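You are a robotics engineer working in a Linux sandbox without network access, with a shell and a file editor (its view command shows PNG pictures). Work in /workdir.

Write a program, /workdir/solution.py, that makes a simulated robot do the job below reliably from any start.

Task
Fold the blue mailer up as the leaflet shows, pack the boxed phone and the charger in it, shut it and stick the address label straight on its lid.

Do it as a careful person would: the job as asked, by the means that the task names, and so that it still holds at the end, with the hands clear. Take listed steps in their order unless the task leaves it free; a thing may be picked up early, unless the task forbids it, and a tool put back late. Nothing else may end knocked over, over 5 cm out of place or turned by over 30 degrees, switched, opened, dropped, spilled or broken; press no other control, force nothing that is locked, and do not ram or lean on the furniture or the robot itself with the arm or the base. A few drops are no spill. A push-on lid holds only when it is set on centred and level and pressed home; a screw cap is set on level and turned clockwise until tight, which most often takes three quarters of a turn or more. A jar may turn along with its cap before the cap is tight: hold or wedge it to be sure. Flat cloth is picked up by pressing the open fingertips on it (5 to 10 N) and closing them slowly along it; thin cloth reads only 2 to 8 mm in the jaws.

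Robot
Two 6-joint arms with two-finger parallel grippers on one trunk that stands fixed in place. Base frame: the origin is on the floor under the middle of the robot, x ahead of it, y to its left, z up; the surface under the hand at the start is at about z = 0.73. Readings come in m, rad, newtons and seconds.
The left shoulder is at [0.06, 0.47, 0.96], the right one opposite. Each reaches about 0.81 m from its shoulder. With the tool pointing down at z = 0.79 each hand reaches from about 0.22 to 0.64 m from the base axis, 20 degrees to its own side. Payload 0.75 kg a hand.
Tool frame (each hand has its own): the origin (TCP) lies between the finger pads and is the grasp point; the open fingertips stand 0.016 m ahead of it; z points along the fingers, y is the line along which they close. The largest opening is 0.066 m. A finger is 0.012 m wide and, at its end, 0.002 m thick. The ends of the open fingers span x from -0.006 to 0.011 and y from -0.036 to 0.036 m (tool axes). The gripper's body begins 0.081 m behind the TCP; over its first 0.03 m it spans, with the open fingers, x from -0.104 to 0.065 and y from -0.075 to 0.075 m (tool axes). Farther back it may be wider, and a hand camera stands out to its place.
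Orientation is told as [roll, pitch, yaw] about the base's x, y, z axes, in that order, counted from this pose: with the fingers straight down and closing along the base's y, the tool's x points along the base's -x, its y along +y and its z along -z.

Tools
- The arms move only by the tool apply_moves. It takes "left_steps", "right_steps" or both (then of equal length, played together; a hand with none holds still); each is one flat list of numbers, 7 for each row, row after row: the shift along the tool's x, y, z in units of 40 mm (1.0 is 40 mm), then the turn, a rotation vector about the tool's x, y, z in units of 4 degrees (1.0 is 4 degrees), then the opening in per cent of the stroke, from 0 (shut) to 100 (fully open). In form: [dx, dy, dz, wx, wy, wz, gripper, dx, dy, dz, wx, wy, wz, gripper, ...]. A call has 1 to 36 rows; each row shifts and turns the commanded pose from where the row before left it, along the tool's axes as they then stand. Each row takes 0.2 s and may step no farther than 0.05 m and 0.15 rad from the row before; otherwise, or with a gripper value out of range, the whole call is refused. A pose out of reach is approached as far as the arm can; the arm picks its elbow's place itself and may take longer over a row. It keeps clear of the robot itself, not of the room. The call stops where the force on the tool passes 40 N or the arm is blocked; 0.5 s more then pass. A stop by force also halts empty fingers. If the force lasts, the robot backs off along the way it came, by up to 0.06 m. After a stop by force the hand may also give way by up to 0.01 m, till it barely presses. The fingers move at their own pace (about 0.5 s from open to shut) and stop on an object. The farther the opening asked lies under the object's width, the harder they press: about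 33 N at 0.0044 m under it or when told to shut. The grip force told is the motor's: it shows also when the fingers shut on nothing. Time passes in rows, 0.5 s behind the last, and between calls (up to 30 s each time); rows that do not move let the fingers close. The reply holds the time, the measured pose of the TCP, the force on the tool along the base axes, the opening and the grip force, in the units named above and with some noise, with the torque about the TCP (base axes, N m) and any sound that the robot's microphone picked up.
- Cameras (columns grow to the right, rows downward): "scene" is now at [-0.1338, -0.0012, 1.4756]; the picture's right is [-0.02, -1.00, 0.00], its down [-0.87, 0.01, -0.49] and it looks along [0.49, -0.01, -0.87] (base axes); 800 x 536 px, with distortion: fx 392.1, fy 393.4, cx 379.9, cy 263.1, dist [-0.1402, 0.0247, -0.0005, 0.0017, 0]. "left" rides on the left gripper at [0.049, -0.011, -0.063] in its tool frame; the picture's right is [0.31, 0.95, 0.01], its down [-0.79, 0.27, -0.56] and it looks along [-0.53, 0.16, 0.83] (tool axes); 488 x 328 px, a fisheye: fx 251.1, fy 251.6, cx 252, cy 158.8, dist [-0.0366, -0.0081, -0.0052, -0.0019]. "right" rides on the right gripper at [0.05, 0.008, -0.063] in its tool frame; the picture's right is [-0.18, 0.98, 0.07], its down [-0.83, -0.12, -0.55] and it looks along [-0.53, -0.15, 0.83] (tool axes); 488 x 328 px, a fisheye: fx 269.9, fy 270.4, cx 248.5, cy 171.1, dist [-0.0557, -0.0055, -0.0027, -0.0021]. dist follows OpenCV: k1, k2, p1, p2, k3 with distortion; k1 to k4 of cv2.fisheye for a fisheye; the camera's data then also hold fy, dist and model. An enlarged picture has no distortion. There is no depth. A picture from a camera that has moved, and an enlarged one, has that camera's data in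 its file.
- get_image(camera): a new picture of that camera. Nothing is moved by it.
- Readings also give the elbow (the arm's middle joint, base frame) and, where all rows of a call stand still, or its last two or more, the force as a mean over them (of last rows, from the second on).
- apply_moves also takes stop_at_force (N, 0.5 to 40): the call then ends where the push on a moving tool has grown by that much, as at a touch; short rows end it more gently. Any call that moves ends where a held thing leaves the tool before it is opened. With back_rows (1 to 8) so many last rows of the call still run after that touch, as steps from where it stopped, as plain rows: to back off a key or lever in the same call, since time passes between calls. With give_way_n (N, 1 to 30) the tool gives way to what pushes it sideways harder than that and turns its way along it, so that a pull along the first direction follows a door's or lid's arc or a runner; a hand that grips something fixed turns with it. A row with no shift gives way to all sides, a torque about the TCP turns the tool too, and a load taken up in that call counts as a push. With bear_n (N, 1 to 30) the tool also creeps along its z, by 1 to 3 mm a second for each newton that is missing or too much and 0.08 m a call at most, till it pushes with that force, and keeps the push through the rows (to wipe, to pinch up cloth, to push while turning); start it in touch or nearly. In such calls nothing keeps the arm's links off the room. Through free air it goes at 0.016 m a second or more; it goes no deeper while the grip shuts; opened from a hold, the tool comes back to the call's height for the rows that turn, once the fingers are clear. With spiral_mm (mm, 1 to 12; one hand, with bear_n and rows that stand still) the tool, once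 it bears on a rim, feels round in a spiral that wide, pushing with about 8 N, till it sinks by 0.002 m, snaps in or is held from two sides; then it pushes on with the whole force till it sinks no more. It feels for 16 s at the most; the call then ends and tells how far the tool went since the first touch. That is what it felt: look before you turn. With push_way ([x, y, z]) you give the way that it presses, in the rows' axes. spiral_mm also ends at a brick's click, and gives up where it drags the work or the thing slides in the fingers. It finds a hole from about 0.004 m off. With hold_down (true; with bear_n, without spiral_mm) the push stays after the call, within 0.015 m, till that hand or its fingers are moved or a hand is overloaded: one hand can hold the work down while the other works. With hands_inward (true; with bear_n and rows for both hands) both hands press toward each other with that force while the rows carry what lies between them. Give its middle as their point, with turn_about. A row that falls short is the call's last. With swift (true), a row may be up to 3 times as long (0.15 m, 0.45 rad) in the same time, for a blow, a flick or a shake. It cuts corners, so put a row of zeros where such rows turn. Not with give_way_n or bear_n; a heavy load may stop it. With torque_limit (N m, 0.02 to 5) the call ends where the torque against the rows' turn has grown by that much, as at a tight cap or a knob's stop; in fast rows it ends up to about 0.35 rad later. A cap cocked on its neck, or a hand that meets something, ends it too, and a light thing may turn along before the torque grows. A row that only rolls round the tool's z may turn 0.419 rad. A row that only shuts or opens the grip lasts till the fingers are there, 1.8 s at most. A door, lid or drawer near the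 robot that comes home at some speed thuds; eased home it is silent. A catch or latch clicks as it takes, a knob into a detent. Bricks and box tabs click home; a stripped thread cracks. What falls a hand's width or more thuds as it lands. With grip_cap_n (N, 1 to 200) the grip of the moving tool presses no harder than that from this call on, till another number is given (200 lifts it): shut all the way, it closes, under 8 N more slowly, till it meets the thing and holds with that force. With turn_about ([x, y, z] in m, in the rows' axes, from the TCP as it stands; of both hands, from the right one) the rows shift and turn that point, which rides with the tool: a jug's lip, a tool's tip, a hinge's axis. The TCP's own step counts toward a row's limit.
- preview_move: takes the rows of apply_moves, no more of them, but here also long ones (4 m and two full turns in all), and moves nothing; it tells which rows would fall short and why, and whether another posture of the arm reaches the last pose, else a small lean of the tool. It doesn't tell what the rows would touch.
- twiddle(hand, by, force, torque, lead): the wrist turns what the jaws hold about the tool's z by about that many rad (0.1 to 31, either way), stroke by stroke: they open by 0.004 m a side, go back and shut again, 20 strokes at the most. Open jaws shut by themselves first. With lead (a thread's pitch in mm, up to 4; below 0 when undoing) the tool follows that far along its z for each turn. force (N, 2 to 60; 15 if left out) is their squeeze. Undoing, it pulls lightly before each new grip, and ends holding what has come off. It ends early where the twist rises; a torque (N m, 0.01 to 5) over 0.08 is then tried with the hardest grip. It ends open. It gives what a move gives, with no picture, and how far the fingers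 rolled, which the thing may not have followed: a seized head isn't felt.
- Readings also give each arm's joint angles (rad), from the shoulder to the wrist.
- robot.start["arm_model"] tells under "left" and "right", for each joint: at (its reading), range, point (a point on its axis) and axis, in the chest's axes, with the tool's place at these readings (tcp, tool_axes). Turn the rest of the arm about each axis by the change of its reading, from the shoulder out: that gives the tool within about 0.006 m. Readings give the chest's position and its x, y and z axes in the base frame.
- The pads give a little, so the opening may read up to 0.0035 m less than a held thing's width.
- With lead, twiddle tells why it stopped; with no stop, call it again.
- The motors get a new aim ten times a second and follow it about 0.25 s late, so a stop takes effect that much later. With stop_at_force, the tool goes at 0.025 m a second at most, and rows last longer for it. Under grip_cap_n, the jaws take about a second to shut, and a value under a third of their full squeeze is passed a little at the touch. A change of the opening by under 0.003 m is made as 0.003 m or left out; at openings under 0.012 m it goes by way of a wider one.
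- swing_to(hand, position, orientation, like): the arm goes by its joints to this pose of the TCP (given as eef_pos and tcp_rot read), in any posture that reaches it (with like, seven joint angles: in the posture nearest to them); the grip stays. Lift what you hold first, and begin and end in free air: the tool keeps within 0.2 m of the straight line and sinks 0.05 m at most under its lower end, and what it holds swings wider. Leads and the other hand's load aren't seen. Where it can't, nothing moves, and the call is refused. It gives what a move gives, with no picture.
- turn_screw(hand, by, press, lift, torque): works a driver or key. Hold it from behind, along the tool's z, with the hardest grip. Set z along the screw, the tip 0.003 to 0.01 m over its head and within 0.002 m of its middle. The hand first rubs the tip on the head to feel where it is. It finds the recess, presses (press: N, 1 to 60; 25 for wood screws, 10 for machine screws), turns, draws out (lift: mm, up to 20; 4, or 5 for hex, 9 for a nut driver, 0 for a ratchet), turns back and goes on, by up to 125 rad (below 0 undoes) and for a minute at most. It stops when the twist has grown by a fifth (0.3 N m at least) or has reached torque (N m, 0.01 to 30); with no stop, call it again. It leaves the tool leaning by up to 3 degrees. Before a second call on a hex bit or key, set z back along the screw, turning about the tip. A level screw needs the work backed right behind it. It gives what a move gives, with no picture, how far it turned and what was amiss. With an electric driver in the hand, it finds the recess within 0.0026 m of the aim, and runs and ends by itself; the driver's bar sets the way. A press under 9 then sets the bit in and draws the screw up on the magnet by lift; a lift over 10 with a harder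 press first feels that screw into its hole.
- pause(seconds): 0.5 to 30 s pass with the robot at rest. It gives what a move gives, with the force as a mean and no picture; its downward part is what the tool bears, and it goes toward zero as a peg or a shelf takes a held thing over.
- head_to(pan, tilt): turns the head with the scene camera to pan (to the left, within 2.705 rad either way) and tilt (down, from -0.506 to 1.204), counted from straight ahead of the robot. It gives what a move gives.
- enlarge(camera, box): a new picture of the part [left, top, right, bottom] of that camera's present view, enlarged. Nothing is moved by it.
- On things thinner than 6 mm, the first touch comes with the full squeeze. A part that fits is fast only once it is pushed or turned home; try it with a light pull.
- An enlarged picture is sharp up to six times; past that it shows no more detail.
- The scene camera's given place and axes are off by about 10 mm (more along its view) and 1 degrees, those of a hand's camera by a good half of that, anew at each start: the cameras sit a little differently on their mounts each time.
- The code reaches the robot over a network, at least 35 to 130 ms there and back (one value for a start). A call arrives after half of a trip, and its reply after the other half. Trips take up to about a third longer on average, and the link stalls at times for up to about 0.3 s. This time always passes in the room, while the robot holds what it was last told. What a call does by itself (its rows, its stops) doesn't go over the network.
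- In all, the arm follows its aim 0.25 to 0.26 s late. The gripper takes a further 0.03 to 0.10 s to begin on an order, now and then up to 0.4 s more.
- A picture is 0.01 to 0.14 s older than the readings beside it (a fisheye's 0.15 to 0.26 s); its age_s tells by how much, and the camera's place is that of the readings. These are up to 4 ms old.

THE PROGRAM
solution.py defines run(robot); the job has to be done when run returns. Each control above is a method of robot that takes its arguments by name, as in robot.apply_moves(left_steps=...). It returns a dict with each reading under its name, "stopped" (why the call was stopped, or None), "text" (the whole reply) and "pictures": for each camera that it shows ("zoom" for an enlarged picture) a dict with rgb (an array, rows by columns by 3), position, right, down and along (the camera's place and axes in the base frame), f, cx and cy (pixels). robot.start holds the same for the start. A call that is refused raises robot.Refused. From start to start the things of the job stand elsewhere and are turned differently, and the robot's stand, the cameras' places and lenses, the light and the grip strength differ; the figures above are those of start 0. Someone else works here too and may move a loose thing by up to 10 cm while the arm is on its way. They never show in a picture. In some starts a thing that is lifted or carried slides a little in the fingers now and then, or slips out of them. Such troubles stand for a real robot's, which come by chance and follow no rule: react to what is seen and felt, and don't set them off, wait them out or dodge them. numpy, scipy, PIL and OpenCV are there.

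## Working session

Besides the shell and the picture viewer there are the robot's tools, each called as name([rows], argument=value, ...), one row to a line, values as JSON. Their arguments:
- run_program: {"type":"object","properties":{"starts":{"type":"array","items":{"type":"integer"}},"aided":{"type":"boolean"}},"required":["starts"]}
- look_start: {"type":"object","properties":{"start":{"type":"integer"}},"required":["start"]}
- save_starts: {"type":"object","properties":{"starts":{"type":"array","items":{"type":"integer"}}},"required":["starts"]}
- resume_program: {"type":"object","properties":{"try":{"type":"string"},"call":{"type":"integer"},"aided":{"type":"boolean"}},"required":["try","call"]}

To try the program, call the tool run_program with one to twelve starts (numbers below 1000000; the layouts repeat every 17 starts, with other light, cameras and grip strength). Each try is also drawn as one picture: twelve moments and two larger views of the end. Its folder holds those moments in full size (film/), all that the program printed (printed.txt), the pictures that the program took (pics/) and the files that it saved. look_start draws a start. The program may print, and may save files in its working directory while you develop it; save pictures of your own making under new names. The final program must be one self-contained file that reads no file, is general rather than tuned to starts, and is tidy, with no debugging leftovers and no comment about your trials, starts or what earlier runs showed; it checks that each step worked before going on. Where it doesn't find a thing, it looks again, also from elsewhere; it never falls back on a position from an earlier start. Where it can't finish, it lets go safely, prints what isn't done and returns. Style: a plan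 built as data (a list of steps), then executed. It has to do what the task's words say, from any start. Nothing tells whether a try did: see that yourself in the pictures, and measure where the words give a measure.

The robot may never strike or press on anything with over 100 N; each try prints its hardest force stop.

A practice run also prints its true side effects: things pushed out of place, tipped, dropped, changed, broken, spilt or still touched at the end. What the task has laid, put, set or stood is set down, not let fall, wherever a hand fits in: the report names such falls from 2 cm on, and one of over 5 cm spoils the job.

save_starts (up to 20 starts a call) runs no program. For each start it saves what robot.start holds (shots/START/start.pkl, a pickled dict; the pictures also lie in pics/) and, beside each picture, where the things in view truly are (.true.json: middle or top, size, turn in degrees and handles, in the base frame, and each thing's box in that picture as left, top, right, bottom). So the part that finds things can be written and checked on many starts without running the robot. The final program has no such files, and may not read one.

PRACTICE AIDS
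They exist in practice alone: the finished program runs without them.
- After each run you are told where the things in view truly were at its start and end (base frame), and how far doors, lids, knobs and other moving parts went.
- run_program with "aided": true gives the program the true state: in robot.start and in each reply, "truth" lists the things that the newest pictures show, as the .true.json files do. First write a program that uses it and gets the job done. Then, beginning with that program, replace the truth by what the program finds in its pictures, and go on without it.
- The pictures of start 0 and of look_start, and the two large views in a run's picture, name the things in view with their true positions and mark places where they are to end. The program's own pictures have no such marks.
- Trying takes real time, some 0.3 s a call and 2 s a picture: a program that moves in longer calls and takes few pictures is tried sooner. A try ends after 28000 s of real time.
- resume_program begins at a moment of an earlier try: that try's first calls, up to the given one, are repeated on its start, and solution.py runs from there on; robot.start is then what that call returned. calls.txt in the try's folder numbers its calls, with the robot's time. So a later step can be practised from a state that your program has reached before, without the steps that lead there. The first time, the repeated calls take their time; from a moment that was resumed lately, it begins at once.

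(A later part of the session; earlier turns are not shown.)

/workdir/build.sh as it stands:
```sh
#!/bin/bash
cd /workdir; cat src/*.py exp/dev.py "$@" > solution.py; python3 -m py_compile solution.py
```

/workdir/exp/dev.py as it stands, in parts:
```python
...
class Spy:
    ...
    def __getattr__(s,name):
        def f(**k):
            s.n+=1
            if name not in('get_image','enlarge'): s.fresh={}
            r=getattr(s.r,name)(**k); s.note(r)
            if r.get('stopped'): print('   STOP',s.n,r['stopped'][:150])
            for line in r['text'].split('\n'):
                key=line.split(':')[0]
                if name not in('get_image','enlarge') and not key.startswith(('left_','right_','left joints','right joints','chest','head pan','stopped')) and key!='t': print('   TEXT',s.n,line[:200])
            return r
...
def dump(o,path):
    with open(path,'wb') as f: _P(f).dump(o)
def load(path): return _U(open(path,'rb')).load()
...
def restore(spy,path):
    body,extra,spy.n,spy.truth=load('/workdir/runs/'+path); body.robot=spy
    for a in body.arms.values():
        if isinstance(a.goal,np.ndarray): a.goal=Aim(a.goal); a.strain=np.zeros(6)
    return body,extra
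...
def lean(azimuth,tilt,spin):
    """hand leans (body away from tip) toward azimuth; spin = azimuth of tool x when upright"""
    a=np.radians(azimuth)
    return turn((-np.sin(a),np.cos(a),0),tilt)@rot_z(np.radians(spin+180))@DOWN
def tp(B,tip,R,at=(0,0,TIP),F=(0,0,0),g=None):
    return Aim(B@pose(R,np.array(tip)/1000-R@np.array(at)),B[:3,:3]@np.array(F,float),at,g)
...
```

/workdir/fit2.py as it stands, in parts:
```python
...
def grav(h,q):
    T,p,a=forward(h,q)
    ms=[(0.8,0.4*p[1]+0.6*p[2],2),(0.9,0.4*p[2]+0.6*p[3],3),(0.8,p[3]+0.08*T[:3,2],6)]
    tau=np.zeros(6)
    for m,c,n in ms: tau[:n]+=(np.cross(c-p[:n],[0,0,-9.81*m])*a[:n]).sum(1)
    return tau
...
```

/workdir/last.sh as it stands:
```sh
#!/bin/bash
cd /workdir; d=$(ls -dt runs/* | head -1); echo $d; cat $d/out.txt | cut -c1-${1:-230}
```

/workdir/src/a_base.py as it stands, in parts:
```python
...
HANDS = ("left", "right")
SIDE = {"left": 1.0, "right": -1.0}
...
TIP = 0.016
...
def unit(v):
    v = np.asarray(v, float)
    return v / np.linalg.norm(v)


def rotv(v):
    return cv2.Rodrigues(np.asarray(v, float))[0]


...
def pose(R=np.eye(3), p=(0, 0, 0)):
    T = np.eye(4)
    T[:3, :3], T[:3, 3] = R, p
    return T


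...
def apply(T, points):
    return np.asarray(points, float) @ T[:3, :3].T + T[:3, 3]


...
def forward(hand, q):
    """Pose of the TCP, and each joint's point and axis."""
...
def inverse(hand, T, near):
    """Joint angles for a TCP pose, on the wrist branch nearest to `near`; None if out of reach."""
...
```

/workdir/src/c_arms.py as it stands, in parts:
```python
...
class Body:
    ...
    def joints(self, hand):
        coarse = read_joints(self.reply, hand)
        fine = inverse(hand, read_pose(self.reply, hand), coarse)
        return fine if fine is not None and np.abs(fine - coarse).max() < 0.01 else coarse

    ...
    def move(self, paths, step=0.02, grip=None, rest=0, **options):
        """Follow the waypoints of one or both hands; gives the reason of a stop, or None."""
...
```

```bash
cd /workdir; sed -i "s/'chest','head pan','stopped'/'chest','head pan','stopped','stops so'/" exp/dev.py
sed -i 's/STIFFNESS = np.array(.*/STIFFNESS = np.array([165.0, 250.0, 250.0, 90.0, 180.0, 20.0])/' src/c_arms.py
cat > exp/e6.py <<'E'
def main(robot):
    body,B=restore(robot,'006_start8/ck_cal.pkl'); D=[]; rng=np.random.default_rng(0)
    C=pose(p=(0,0,B[2,3]))
    for h in HANDS: body.arms[h].opening=0
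    for P,az,tilt,spin in (({'left':(430,200),'right':(440,-180)},90,10,150),({'left':(330,270),'right':(340,-260)},150,15,100),({'left':(420,260),'right':(330,-270)},30,25,150)):
        R={h:lean(az*SIDE[h],tilt,spin*SIDE[h]) for h in HANDS}
        body.move({h:[tp(C,(*P[h],110),R[h]),tp(C,(*P[h],10),R[h])] for h in HANDS}); body.move({h:tp(C,(*P[h],0.5),R[h],F=(0,0,-8)) for h in HANDS},step=0.003)
        for i in range(12):
            fz=rng.uniform(9,20); F=(*(rng.uniform(-.45,.45,2)*fz),-fz); w=rotv(unit(rng.normal(size=3))*0.08)
            body.move({h:tp(C,(*P[h],0.5),w@R[h],F=F) for h in HANDS},step=0.004); q0={h:body.joints(h) for h in HANDS}
            if body.move({h:tp(C,(*P[h],0.5),R[h],F=F) for h in HANDS},step=0.004,rest=3): continue
            for h in HANDS: D.append((h,body.joints(h),body.joints(h)-q0[h],body.arms[h].command,F,body.reply[h+'_force'],body.reply[h+'_moment']))
        body.move({h:[tp(C,(*P[h],2),R[h]),tp(C,(*P[h],110),R[h])] for h in HANDS})
        for i in range(8):
            q0={h:body.joints(h) for h in HANDS}
            body.move({h:tp(C,(*P[h],110),rotv(unit(rng.normal(size=3))*0.12)@R[h]) for h in HANDS},step=0.006,rest=3)
            for h in HANDS: D.append((h,body.joints(h),body.joints(h)-q0[h],body.arms[h].command,None,body.reply[h+'_force'],body.reply[h+'_moment']))
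    pickle.dump(D,open('D.pkl','wb'))
E
cat > fit7.py <<'E'
exec(open('fit2.py').read().split('for d in sys')[0])
D=pickle.load(open(sys.argv[1]+'/D.pkl','rb')); S=[]
for h,q,mv,c,Fd,F,M in D:
    H,p,a=forward(h,q); S.append(dict(h=h,q=q,e=q-inverse(h,c,q),g=grav(h,q),Jv=np.cross(a,apply(H,[0,0,TIP])-p),J=np.c_[np.cross(a,H[:3,3]-p),a],way=np.clip(mv/0.004,-1,1),free=Fd is None,F=np.array(F),M=np.array(M),Fd=Fd))
def solve(x,s,lam):
    K=np.exp(x[:6]); a,b,c,d=(x[6:30]/1000).reshape(4,6); kap=x[30]; kb=x[31:37]*100
    P=np.linalg.solve(s['J'].T@s['J']+np.diag([1e-4]*3+[lam]*3),s['J'].T)[:3]
    F=np.zeros(3) if s['free'] else s['F']
    for it in range(3):
        fr=-s['way']*(c+d*abs(s['g']+kap*s['Jv']@F)); sig=0.002+(1-abs(s['way']))*np.array([3,20,10,5,6,5])/1000
        A=np.vstack([s['Jv']/K[:,None]/sig[:,None],np.eye(3)/1.5]); y=np.r_[(s['e']-a-b*s['g']-fr)/sig,(s['F']-P@(kb*fr))/1.5]
        if not s['free']: F=np.linalg.lstsq(A,y,rcond=None)[0]
    return A@F-y,F
x0=np.r_[np.log([165,250,250,90,180,20]),[.6,.8,-2,-1,-2,.5],[0,3.05,2.5,0,0,0],[3.4,9.3,5,4.5,6,5],[0,1.35,1.4,0,0,0],1,[.3,.55,.7,0,0,0]]
sp=np.r_[[1]*6,[3]*6,[.01,1,1,5,3,.01],[4]*6,[1.5]*6,0.3,[0.5]*6]
for lam in (0.001,1):
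    r=least_squares(lambda x:np.r_[np.concatenate([solve(x,s,lam)[0] for s in S]),(x-x0)/sp],x0,loss='soft_l1',max_nfev=20); x=r.x
    print(lam,r.cost,'K',np.exp(x[:6]),'kap',x[30],'kb',x[31:]); print(x[6:30].reshape(4,6)); print('res',r.fun[:-37].reshape(-1,9).std(0))
    E=np.array([solve(x,s,lam)[1]+s['Fd'] for s in S if not s['free']]); print('force err',E.mean(0),E.std(0))
E
./build.sh exp/e6.py
```

```text
(no output)
```

resume_program(try="006_start8", call=30)

```text
start 8: the program ran to its end; ended at 189 s after 105 calls; force stops 1, the hardest at 49 N; side effects: none; picture: runs/010_start8/film.png
truly, at the start (base frame, m): blue mailer middle [0.338, 0.002, 0.728], turned -83.0 degrees; boxed phone middle [0.522, 0.42, 0.735], turned -39.0 degrees; blue mailer inside top [0.342, 0.002, 0.73], turned -83.0 degrees; charger middle [0.52, 0.267, 0.736], turned -76.0 degrees; address label middle [0.505, -0.302, 0.802], turned -90.0 degrees; blue mailer left inner wall middle [0.315, 0.188, 0.728], turned to -0.0 degrees (shut 90.0, open 0.0); blue mailer left wall top middle [0.319, 0.156, 0.728], turned to -0.0 degrees (shut 90.0, open 0.0); blue mailer left outer wall middle [0.323, 0.124, 0.728], turned to -0.0 degrees (shut 90.0, open 0.0); blue mailer left back ear middle [0.403, 0.123, 0.728], turned to 0.0 degrees (shut 90.0, open 0.0); blue mailer left lid wing middle [0.484, 0.124, 0.728], turned to 0.0 degrees (shut 90.0, open 0.0); blue mailer left front ear middle [0.245, 0.103, 0.728], turned to -0.0 degrees (shut 90.0, open 0.0); blue mailer back wall middle [0.418, 0.012, 0.728], turned to -0.0 degrees (shut 90.0, open 0.0); blue mailer right front ear middle [0.273, -0.12, 0.728], turned to -0.0 degrees (shut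 90.0, open 0.0); blue mailer front wall middle [0.258, -0.008, 0.728], turned to 0.0 degrees (shut 90.0, open 0.0); blue mailer right outer wall middle [0.353, -0.12, 0.728], turned to -0.0 degrees (shut 90.0, open 0.0); blue mailer lid middle [0.497, 0.021, 0.728], turned to -0.0 degrees (shut 90.0, open 0.0)
truly, at the end (base frame, m): blue mailer middle [0.338, 0.002, 0.728], turned -83.0 degrees; boxed phone middle [0.522, 0.42, 0.735], turned -39.0 degrees; blue mailer inside top [0.342, 0.002, 0.73], turned -83.0 degrees; charger middle [0.52, 0.267, 0.736], turned -76.0 degrees; address label middle [0.505, -0.302, 0.802], turned -90.0 degrees; blue mailer right inner wall middle [0.361, -0.185, 0.728], turned to -0.0 degrees (shut 90.0, open 0.0); blue mailer left inner wall middle [0.315, 0.188, 0.728], turned to -0.0 degrees (shut 90.0, open 0.0); blue mailer left back ear middle [0.403, 0.123, 0.728], turned to 0.0 degrees (shut 90.0, open 0.0); blue mailer left lid wing middle [0.484, 0.124, 0.728], turned to 0.0 degrees (shut 90.0, open 0.0); blue mailer left wall top middle [0.319, 0.156, 0.728], turned to -0.0 degrees (shut 90.0, open 0.0); blue mailer right wall top middle [0.357, -0.153, 0.728], turned to -0.0 degrees (shut 90.0, open 0.0); blue mailer left outer wall middle [0.323, 0.124, 0.728], turned to -0.0 degrees (shut 90.0, open 0.0); blue mailer right outer wall middle [0.353, -0.12, 0.728], turned to -0.0 degrees (shut 90.0, open 0.0); blue mailer right front ear middle [0.273, -0.12, 0.728], turned to -0.0 degrees (shut 90.0, open 0.0); label feeder middle [0.55, -0.302, 0.764], turned -90.0 degrees; blue mailer right back ear middle [0.431, -0.1, 0.728], turned to 0.0 degrees (shut 90.0, open 0.0)
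truly, parts that move: blue mailer left inner wall turns from 90 (shut) to 0 (open) degrees: -0 at the start, -0 to -0 on the way, -0 at the end; blue mailer left wall top turns from 90 (shut) to 0 (open) degrees: -0 at the start, -0 to -0 on the way, -0 at the end; blue mailer left outer wall turns from 90 (shut) to 0 (open) degrees: -0 at the start, -0 to -0 on the way, -0 at the end; blue mailer left back ear turns from 90 (shut) to 0 (open) degrees: 0 at the start, 0 to 0 on the way, 0 at the end; blue mailer left lid wing turns from 90 (shut) to 0 (open) degrees: 0 at the start, 0 to 0 on the way, 0 at the end; blue mailer left front ear turns from 90 (shut) to 0 (open) degrees: -0 at the start, -0 to -0 on the way, -0 at the end; blue mailer back wall turns from 90 (shut) to 0 (open) degrees: -0 at the start, -0 to -0 on the way, -0 at the end; blue mailer right front ear turns from 90 (shut) to 0 (open) degrees: -0 at the start, -0 to -0 on the way, -0 at the end
```

```bash
cd /workdir; ./last.sh 100; python3 fit7.py $(ls -dt runs/* | head -1)
```

```text
runs/010_start8
   STOP 68 stopped in row 3 (left hand): the force on the tool passed its limit at 49 N (the reading
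   TEXT 85 right hand out of reach, approached as far as the arm can: row 2 (row 2: the arm can't ta
   TEXT 89 right hand out of reach, approached as far as the arm can: row 1 (row 1: the arm can't ta
0.001 14740.963318718766 K [   0.91   44.06 6141.82 1044.67    8.55   20.  ] kap 2.8207743411084962 kb [ 0.    0.65  0.74 -0.05 -0.15  0.39]
[[  2.19 -22.58  -0.48  -3.07  -2.88   3.82]
 [  0.     6.03   1.75 -21.42  -3.58   0.  ]
 [  4.28   1.28  -6.23   9.37   4.09   1.36]
 [ -0.28   2.62   3.97 -32.94 -29.63   0.  ]]
res [17.51 14.79 13.55 90.86 14.6  96.15  1.96  1.82  4.16]
force err [  0.48   1.26 -10.78] [5.27 4.35 2.53]
1 14751.907094807204 K [   12.85    63.16 23382.58  2069.28    22.27    20.  ] kap 2.4834187939556025 kb [ 0.36  0.18  4.52  0.14  0.18 -0.14]
[[  2.41 -13.92  -2.93  -1.65  -2.04   3.81]
 [ -0.     5.03   1.79  -9.84  -3.62   0.  ]
 [  4.13 -11.03  -0.23   8.65   2.77   1.26]
 [ -5.09   4.17   1.28 -18.39 -19.36   0.  ]]
res [17.52 15.09 13.85 90.81 14.66 96.15  2.33  1.61  3.31]
force err [ 1.27  2.09 -9.13] [11.15  7.23  6.3 ]
```

```bash
cd /workdir; ./last.sh 300; sed -i 's/^def solve/S=[s for s in S[:80] if not(s["h"]=="left" and abs(s["e"]).max()>0.1)]; print(len(S),np.abs([s["e"] for s in S]).max(0))\ndef solve/' fit7.py;  python3 fit7.py $(ls -dt runs/* | head -1); python3 -c "
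import pickle,numpy as np
D=pickle.load(open('runs/010_start8/D.pkl','rb'))
for d in D[36:120:7]: print(d[0],np.round(d[1],2),d[4] and np.round(d[4]),d[5])"
```

```text
runs/010_start8
   STOP 68 stopped in row 3 (left hand): the force on the tool passed its limit at 49 N (the readings are from after the stop); the commanded pose is now the mea
   TEXT 85 right hand out of reach, approached as far as the arm can: row 2 (row 2: the arm can't take that pose from this posture; short by 0.007 m and 0.035 rad)
   TEXT 89 right hand out of reach, approached as far as the arm can: row 1 (row 1: the arm can't take that pose from this posture; short by 0.004 m and 0.052 rad)
69 [0.09 0.11 0.09 1.09 0.11 1.13]
0.001 7810.430564538786 K [ 13.46 168.19 380.12 540.88   7.59  20.  ] kap 1.128809723367841 kb [ 0.36  0.52  0.92  0.42 -0.01 -0.46]
[[  1.28 -14.65  -2.27   1.07  -4.08   2.11]
 [  0.     5.02   3.18  -1.38  -8.85  -0.  ]
 [  3.55   7.97   7.29   3.64   4.22   1.86]
 [  0.23   1.62  -0.09   2.97  -0.38   0.  ]]
res [ 15.31  15.84  12.18 109.65  17.11 114.09   2.18   2.02   1.59]
force err [-0.95 -0.23 -3.65] [4.11 4.25 5.25]
1 7743.571070343029 K [ 11.83 166.46 349.27 498.49   7.07  20.  ] kap 1.2636113699935618 kb [ 0.56  0.21  1.91  0.52 -0.18 -0.15]
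[[   1.29  -60.65   -1.22    1.03   12.11    2.11]
 [   0.     11.18    2.98   -0.75 -377.07    0.  ]
 [   3.6     3.5     6.96    3.82    9.89    1.78]
 [   0.11    2.39    0.21    1.34   -0.53   -0.  ]]
res [ 15.31  13.7   12.18 109.66  10.32 114.09   2.3    2.12   1.43]
force err [-1.26 -0.38 -4.25] [3.99 4.35 5.73]
left [ 0.52  0.43  1.73  0.31  0.91 -0.21] None [-4.5, 1.3, -0.3]
right [ 0.68  0.4   2.35 -0.25  0.12 -0.51] [ -2.   1. -10.] [1.0, -0.3, -1.2]
left [ 0.68  0.39  2.36 -0.41  0.17 -0.32] [  1.  -2. -10.] [-4.1, 4.5, 9.0]
right [ 0.61  0.39  2.37  0.81  0.05 -1.62] [  6.  -2. -13.] [1.0, -0.1, -0.9]
left [ 0.64  0.05  2.29  0.05  0.59 -0.81] None [-2.5, 0.7, 0.6]
right [ 0.62  0.    2.26 -0.05  0.59 -0.72] None [-3.3, -2.7, 0.4]
left [ 0.78  0.05  2.3  -0.38  0.6  -0.42] None [-2.7, 3.3, 1.0]
right [ 0.39  0.55  2.03  0.53  0.85 -0.59] [ -7.   3. -19.] [2.8, 0.6, -2.8]
left [ 0.38  0.78  1.54  0.27  1.14 -0.29] [  3.   5. -15.] [2.3, -2.8, 6.0]
right [ 0.38  0.54  2.01  0.54  0.84 -0.58] [  5.   6. -17.] [-1.4, 0.0, -2.1]
left [ 0.41  0.49  1.62  0.29  1.22 -0.18] None [5.8, -2.1, -1.4]
right [ 0.32  0.17  2.11  0.51  1.   -0.51] None [4.1, 1.5, -1.2]
```

```bash
cd /workdir; sed -i "s/,150,15,100)/,-30,12,100)/; s/,90,10,150)/,200,15,150)/" exp/e6.py; sed -i 's/S\[:80\]/S/' fit7.py; ./build.sh exp/e6.py
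```

```text
(no output)
```

resume_program(try="006_start8", call=30)

```text
start 8: the program ran to its end; ended at 189 s after 105 calls; force stops 0; side effects: none; picture: runs/011_start8/film.png
truly, at the start (base frame, m): blue mailer middle [0.338, 0.002, 0.728], turned -83.0 degrees; boxed phone middle [0.522, 0.42, 0.735], turned -39.0 degrees; blue mailer inside top [0.342, 0.002, 0.73], turned -83.0 degrees; charger middle [0.52, 0.267, 0.736], turned -76.0 degrees; address label middle [0.505, -0.302, 0.802], turned -90.0 degrees; blue mailer left inner wall middle [0.315, 0.188, 0.728], turned to -0.0 degrees (shut 90.0, open 0.0); blue mailer left wall top middle [0.319, 0.156, 0.728], turned to -0.0 degrees (shut 90.0, open 0.0); blue mailer left outer wall middle [0.323, 0.124, 0.728], turned to -0.0 degrees (shut 90.0, open 0.0); blue mailer left back ear middle [0.403, 0.123, 0.728], turned to 0.0 degrees (shut 90.0, open 0.0); blue mailer left lid wing middle [0.484, 0.124, 0.728], turned to 0.0 degrees (shut 90.0, open 0.0); blue mailer left front ear middle [0.245, 0.103, 0.728], turned to -0.0 degrees (shut 90.0, open 0.0); blue mailer back wall middle [0.418, 0.012, 0.728], turned to -0.0 degrees (shut 90.0, open 0.0); blue mailer right front ear middle [0.273, -0.12, 0.728], turned to -0.0 degrees (shut 90.0, open 0.0); blue mailer front wall middle [0.258, -0.008, 0.728], turned to 0.0 degrees (shut 90.0, open 0.0); blue mailer right outer wall middle [0.353, -0.12, 0.728], turned to -0.0 degrees (shut 90.0, open 0.0); blue mailer lid middle [0.497, 0.021, 0.728], turned to -0.0 degrees (shut 90.0, open 0.0)
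truly, at the end (base frame, m): blue mailer middle [0.338, 0.002, 0.728], turned -83.0 degrees; boxed phone middle [0.522, 0.42, 0.735], turned -39.0 degrees; blue mailer inside top [0.342, 0.002, 0.73], turned -83.0 degrees; charger middle [0.52, 0.267, 0.736], turned -76.0 degrees; address label middle [0.505, -0.302, 0.802], turned -90.0 degrees; blue mailer right inner wall middle [0.361, -0.185, 0.728], turned to -0.0 degrees (shut 90.0, open 0.0); blue mailer right wall top middle [0.357, -0.153, 0.728], turned to -0.0 degrees (shut 90.0, open 0.0); blue mailer left inner wall middle [0.315, 0.188, 0.728], turned to -0.0 degrees (shut 90.0, open 0.0); blue mailer left back ear middle [0.403, 0.123, 0.728], turned to 0.0 degrees (shut 90.0, open 0.0); blue mailer left lid wing middle [0.484, 0.124, 0.728], turned to 0.0 degrees (shut 90.0, open 0.0); blue mailer left wall top middle [0.319, 0.156, 0.728], turned to -0.0 degrees (shut 90.0, open 0.0); blue mailer right outer wall middle [0.353, -0.12, 0.728], turned to -0.0 degrees (shut 90.0, open 0.0); blue mailer right front ear middle [0.273, -0.12, 0.728], turned to -0.0 degrees (shut 90.0, open 0.0); blue mailer left outer wall middle [0.323, 0.124, 0.728], turned to -0.0 degrees (shut 90.0, open 0.0); blue mailer right back ear middle [0.431, -0.1, 0.728], turned to 0.0 degrees (shut 90.0, open 0.0); label feeder middle [0.55, -0.302, 0.764], turned -90.0 degrees
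truly, parts that move: blue mailer left inner wall turns from 90 (shut) to 0 (open) degrees: -0 at the start, -0 to -0 on the way, -0 at the end; blue mailer left wall top turns from 90 (shut) to 0 (open) degrees: -0 at the start, -0 to -0 on the way, -0 at the end; blue mailer left outer wall turns from 90 (shut) to 0 (open) degrees: -0 at the start, -0 to -0 on the way, -0 at the end; blue mailer left back ear turns from 90 (shut) to 0 (open) degrees: 0 at the start, 0 to 0 on the way, 0 at the end; blue mailer left lid wing turns from 90 (shut) to 0 (open) degrees: 0 at the start, 0 to 0 on the way, 0 at the end; blue mailer left front ear turns from 90 (shut) to 0 (open) degrees: -0 at the start, -0 to -0 on the way, -0 at the end; blue mailer back wall turns from 90 (shut) to 0 (open) degrees: -0 at the start, -0 to -0 on the way, -0 at the end; blue mailer right front ear turns from 90 (shut) to 0 (open) degrees: -0 at the start, -0 to -0 on the way, -0 at the end
```

```bash
cd /workdir; ./last.sh 100; python3 fit7.py $(ls -dt runs/* | head -1)
```

```text
runs/011_start8
120 [0.02 0.05 0.02 0.04 0.02 0.01]
0.001 528.7436326410527 K [159.07 189.4  397.86  64.15 128.51  20.  ] kap 0.8770570506992594 kb [ 0.52  0.47  0.73  0.3   0.11 -0.11]
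[[ 0.66 -2.01 -2.32 -0.81  0.06  1.34]
 [-0.    3.3   2.17 12.84 -4.29 -0.  ]
 [ 2.45  9.24  5.85  1.96  4.98  3.34]
 [ 1.42  1.44  0.76  1.16  1.99 -0.  ]]
res [0.95 0.92 2.14 1.22 1.52 2.25 0.72 0.52 0.62]
force err [-0.6   0.75 -2.64] [2.44 2.08 4.33]
1 536.9925208202689 K [163.43 193.16 418.77  64.28 128.82  20.  ] kap 0.6297597399499235 kb [ 0.65  0.31  1.86  0.24 -0.1  -0.14]
[[ 0.66 -2.26 -2.05 -0.83  0.01  1.34]
 [-0.    3.34  2.07 12.52 -4.87  0.  ]
 [ 2.49  9.76  4.87  1.96  5.06  3.35]
 [ 1.49  1.34  1.14  1.61  2.39 -0.  ]]
res [0.96 0.93 2.15 1.21 1.46 2.25 0.77 0.56 0.64]
force err [-0.53  0.72 -2.77] [2.5  2.1  4.01]
```

```bash
cd /workdir; ls; cat src/a_base.py src/b_cam.py
```

```text
__pycache__
build.sh
exp
fit1.py
fit2.py
fit3.py
fit4.py
fit5.py
fit6.py
fit7.py
geo0.py
geo1.py
last.sh
mkout.py
mont.py
pics
runs
shots
solution.py
src
start0
import numpy as np
import cv2
from scipy.optimize import least_squares
from scipy.spatial.transform import Rotation

HANDS = ("left", "right")
SIDE = {"left": 1.0, "right": -1.0}
DOWN = np.diag([-1.0, 1.0, -1.0])
EX, EY, EZ = np.eye(3)
TIP = 0.016
STROKE = 0.066


def unit(v):
    v = np.asarray(v, float)
    return v / np.linalg.norm(v)


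def rotv(v):
    return cv2.Rodrigues(np.asarray(v, float))[0]


def turn(axis, degrees):
    return rotv(unit(axis) * np.radians(degrees))


def logv(R):
    return Rotation.from_matrix(R).as_rotvec()


def pose(R=np.eye(3), p=(0, 0, 0)):
    T = np.eye(4)
    T[:3, :3], T[:3, 3] = R, p
    return T


def inv(T):
    return pose(T[:3, :3].T, -T[:3, :3].T @ T[:3, 3])


def apply(T, points):
    return np.asarray(points, float) @ T[:3, :3].T + T[:3, 3]


def twist(x):
    return pose(rotv(x[3:6]), x[:3])


def blend(A, B, s):
    return pose(A[:3, :3] @ rotv(s * logv(A[:3, :3].T @ B[:3, :3])), A[:3, 3] + s * (B[:3, 3] - A[:3, 3]))


def rot_y(a):
    c, s = np.cos(a), np.sin(a)
    return np.array([[c, 0, s], [0, 1, 0], [-s, 0, c]])


def rot_z(a):
    c, s = np.cos(a), np.sin(a)
    return np.array([[c, -s, 0], [s, c, 0], [0, 0, 1]])


UPPER = np.array([0.0596, 0.0, 0.3])
FORE, HAND_LENGTH = 0.3, 0.1997
LIMITS = np.array([[-3.05, 3.05], [-1.81, 1.22], [0.035, 3.1], [-3.05, 3.05], [-1.83, 2.19], [-3.05, 3.05]])


def shoulder(hand):
    return np.array([0.06, 0.47 * SIDE[hand], 0.96])


def forward(hand, q):
    """Pose of the TCP, and each joint's point and axis."""
    s = SIDE[hand]
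    R1 = rot_z(-s * q[0])
    R2 = R1 @ rot_y(q[1])
    R3 = R2 @ rot_y(q[2])
    R4 = R3 @ rot_z(-s * q[3])
    R5 = R4 @ rot_y(q[4])
    R6 = R5 @ rot_z(-s * q[5])
    base = shoulder(hand)
    elbow = base + R2 @ UPPER
    wrist = elbow + R3[:, 2] * FORE
    points = np.array([base, base, elbow, wrist, wrist, wrist])
    axes = np.array([-s * EZ, R1[:, 1], R1[:, 1], -s * R3[:, 2], R4[:, 1], -s * R5[:, 2]])
    return pose(R6, wrist + R6[:, 2] * HAND_LENGTH), points, axes


def inverse(hand, T, near):
    """Joint angles for a TCP pose, on the wrist branch nearest to `near`; None if out of reach."""
    s = SIDE[hand]
    w = T[:3, 3] - T[:3, 2] * HAND_LENGTH - shoulder(hand)
    a, d = np.linalg.norm(UPPER), np.linalg.norm(w)
    if d > a + FORE - 1e-4:
        return None
    bend = np.arctan2(UPPER[0], UPPER[2])
    azimuth = np.arctan2(w[1], w[0])
    q1 = np.arctan2(np.hypot(w[0], w[1]), w[2]) - np.arccos((a * a + d * d - FORE ** 2) / (2 * a * d)) - bend
    q2 = np.pi - np.arccos((a * a + FORE ** 2 - d * d) / (2 * a * FORE)) + bend
    M = (rot_z(azimuth) @ rot_y(q1 + q2)).T @ T[:3, :3]
    options = []
    for k in (1, -1):
        q = np.array([-s * azimuth, q1, q2, -s * np.arctan2(k * M[1, 2], k * M[0, 2]),
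                      k * np.arccos(np.clip(M[2, 2], -1, 1)), -s * np.arctan2(k * M[2, 1], -k * M[2, 0])])
        options.append(near + (q - near + np.pi) % (2 * np.pi) - np.pi)
    return min(options, key=lambda q: np.abs(q - near).sum())


def read_pose(reply, hand):
    return pose(Rotation.from_euler("xyz", reply[hand + "_tcp_rot"]).as_matrix() @ DOWN, reply[hand + "_eef_pos"])


def read_joints(reply, hand):
    return np.delete(reply[hand + "_joint angles"], 2)


def aim(z, x):
    """Tool axes with the fingers along z and the tool's x as near to x as can be."""
    z = unit(z)
    y = unit(np.cross(z, x))
    return np.column_stack([np.cross(y, z), y, z])


class View:
    """One picture with its lens; T is the camera's pose (right, down, along)."""

    def __init__(self, picture):
        self.rgb = np.asarray(picture["rgb"], np.float32)
        axes = np.column_stack([picture[k] for k in ("right", "down", "along")])
        self.T = pose(Rotation.from_matrix(axes).as_matrix(), picture["position"])
        self.f = np.array([picture["f"], picture.get("fy") or picture["f"]], float)
        self.c = np.array([picture["cx"], picture["cy"]], float)
        self.fisheye = picture.get("model") == "fisheye"
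        self.k = np.zeros(5) if picture.get("dist") is None else np.asarray(picture["dist"], float)
        self.size = np.array(self.rgb.shape[1::-1])

    def project(self, points, T=None):
        P = apply(inv(self.T if T is None else T), points)
        k = self.k
        if self.fisheye:
            r = np.hypot(P[..., 0], P[..., 1]) + 1e-12
            t = np.minimum(np.arctan2(r, P[..., 2]), 1.3)
            scale = t * (1 + t ** 2 * (k[0] + t ** 2 * (k[1] + t ** 2 * (k[2] + t ** 2 * k[3])))) / r
            return P[..., :2] * (scale * np.where(t < 1.3, 1, 3))[..., None] * self.f + self.c
        x, y = np.moveaxis(P[..., :2] / np.maximum(P[..., 2:], 1e-3), -1, 0)
        r2 = np.minimum(x * x + y * y, 2.5)
        g = 1 + r2 * (k[0] + r2 * (k[1] + r2 * k[4]))
        return np.stack([x * g + 2 * k[2] * x * y + k[3] * (r2 + 2 * x * x),
                         y * g + 2 * k[3] * x * y + k[2] * (r2 + 2 * y * y)], -1) * self.f + self.c

    def rays(self, pixels):
        """Unit rays in the camera's own axes."""
        K = np.array([[self.f[0], 0, self.c[0]], [0, self.f[1], self.c[1]], [0, 0, 1]])
        pixels = np.asarray(pixels, float).reshape(-1, 1, 2)
        if self.fisheye:
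            flat = cv2.fisheye.undistortPoints(pixels, K, self.k)
        else:
            flat = cv2.undistortPointsIter(pixels, K, self.k, None, None, (cv2.TERM_CRITERIA_COUNT, 20, 0))
        rays = np.column_stack([flat[:, 0], np.ones(len(flat))])
        return rays / np.linalg.norm(rays, axis=1, keepdims=True)

    def on_plane(self, pixels, z, T=None):
        T = self.T if T is None else T
        rays = self.rays(pixels) @ T[:3, :3].T
        return T[:3, 3] + rays * ((z - T[2, 3]) / np.minimum(rays[:, 2:], -0.02))

    def inside(self, pixels, margin=3):
        return ((pixels >= margin) & (pixels <= self.size - 1 - margin)).all(-1)


def sample(image, pixels):
    pixels = np.asarray(pixels, np.float32)
    return cv2.remap(image, pixels[..., 0], pixels[..., 1], cv2.INTER_LINEAR, borderMode=cv2.BORDER_REPLICATE)


def blueness(rgb):
    return np.minimum(rgb[..., 2] - 0.5 * (rgb[..., 0] + rgb[..., 1]), 3.0 * (rgb[..., 2] - rgb[..., 1]))


def blue_mask(rgb):
    rgb = cv2.GaussianBlur(rgb, (0, 0), 1.0)
    return blueness(rgb) > 0.24 * rgb[..., 2] + 6
```

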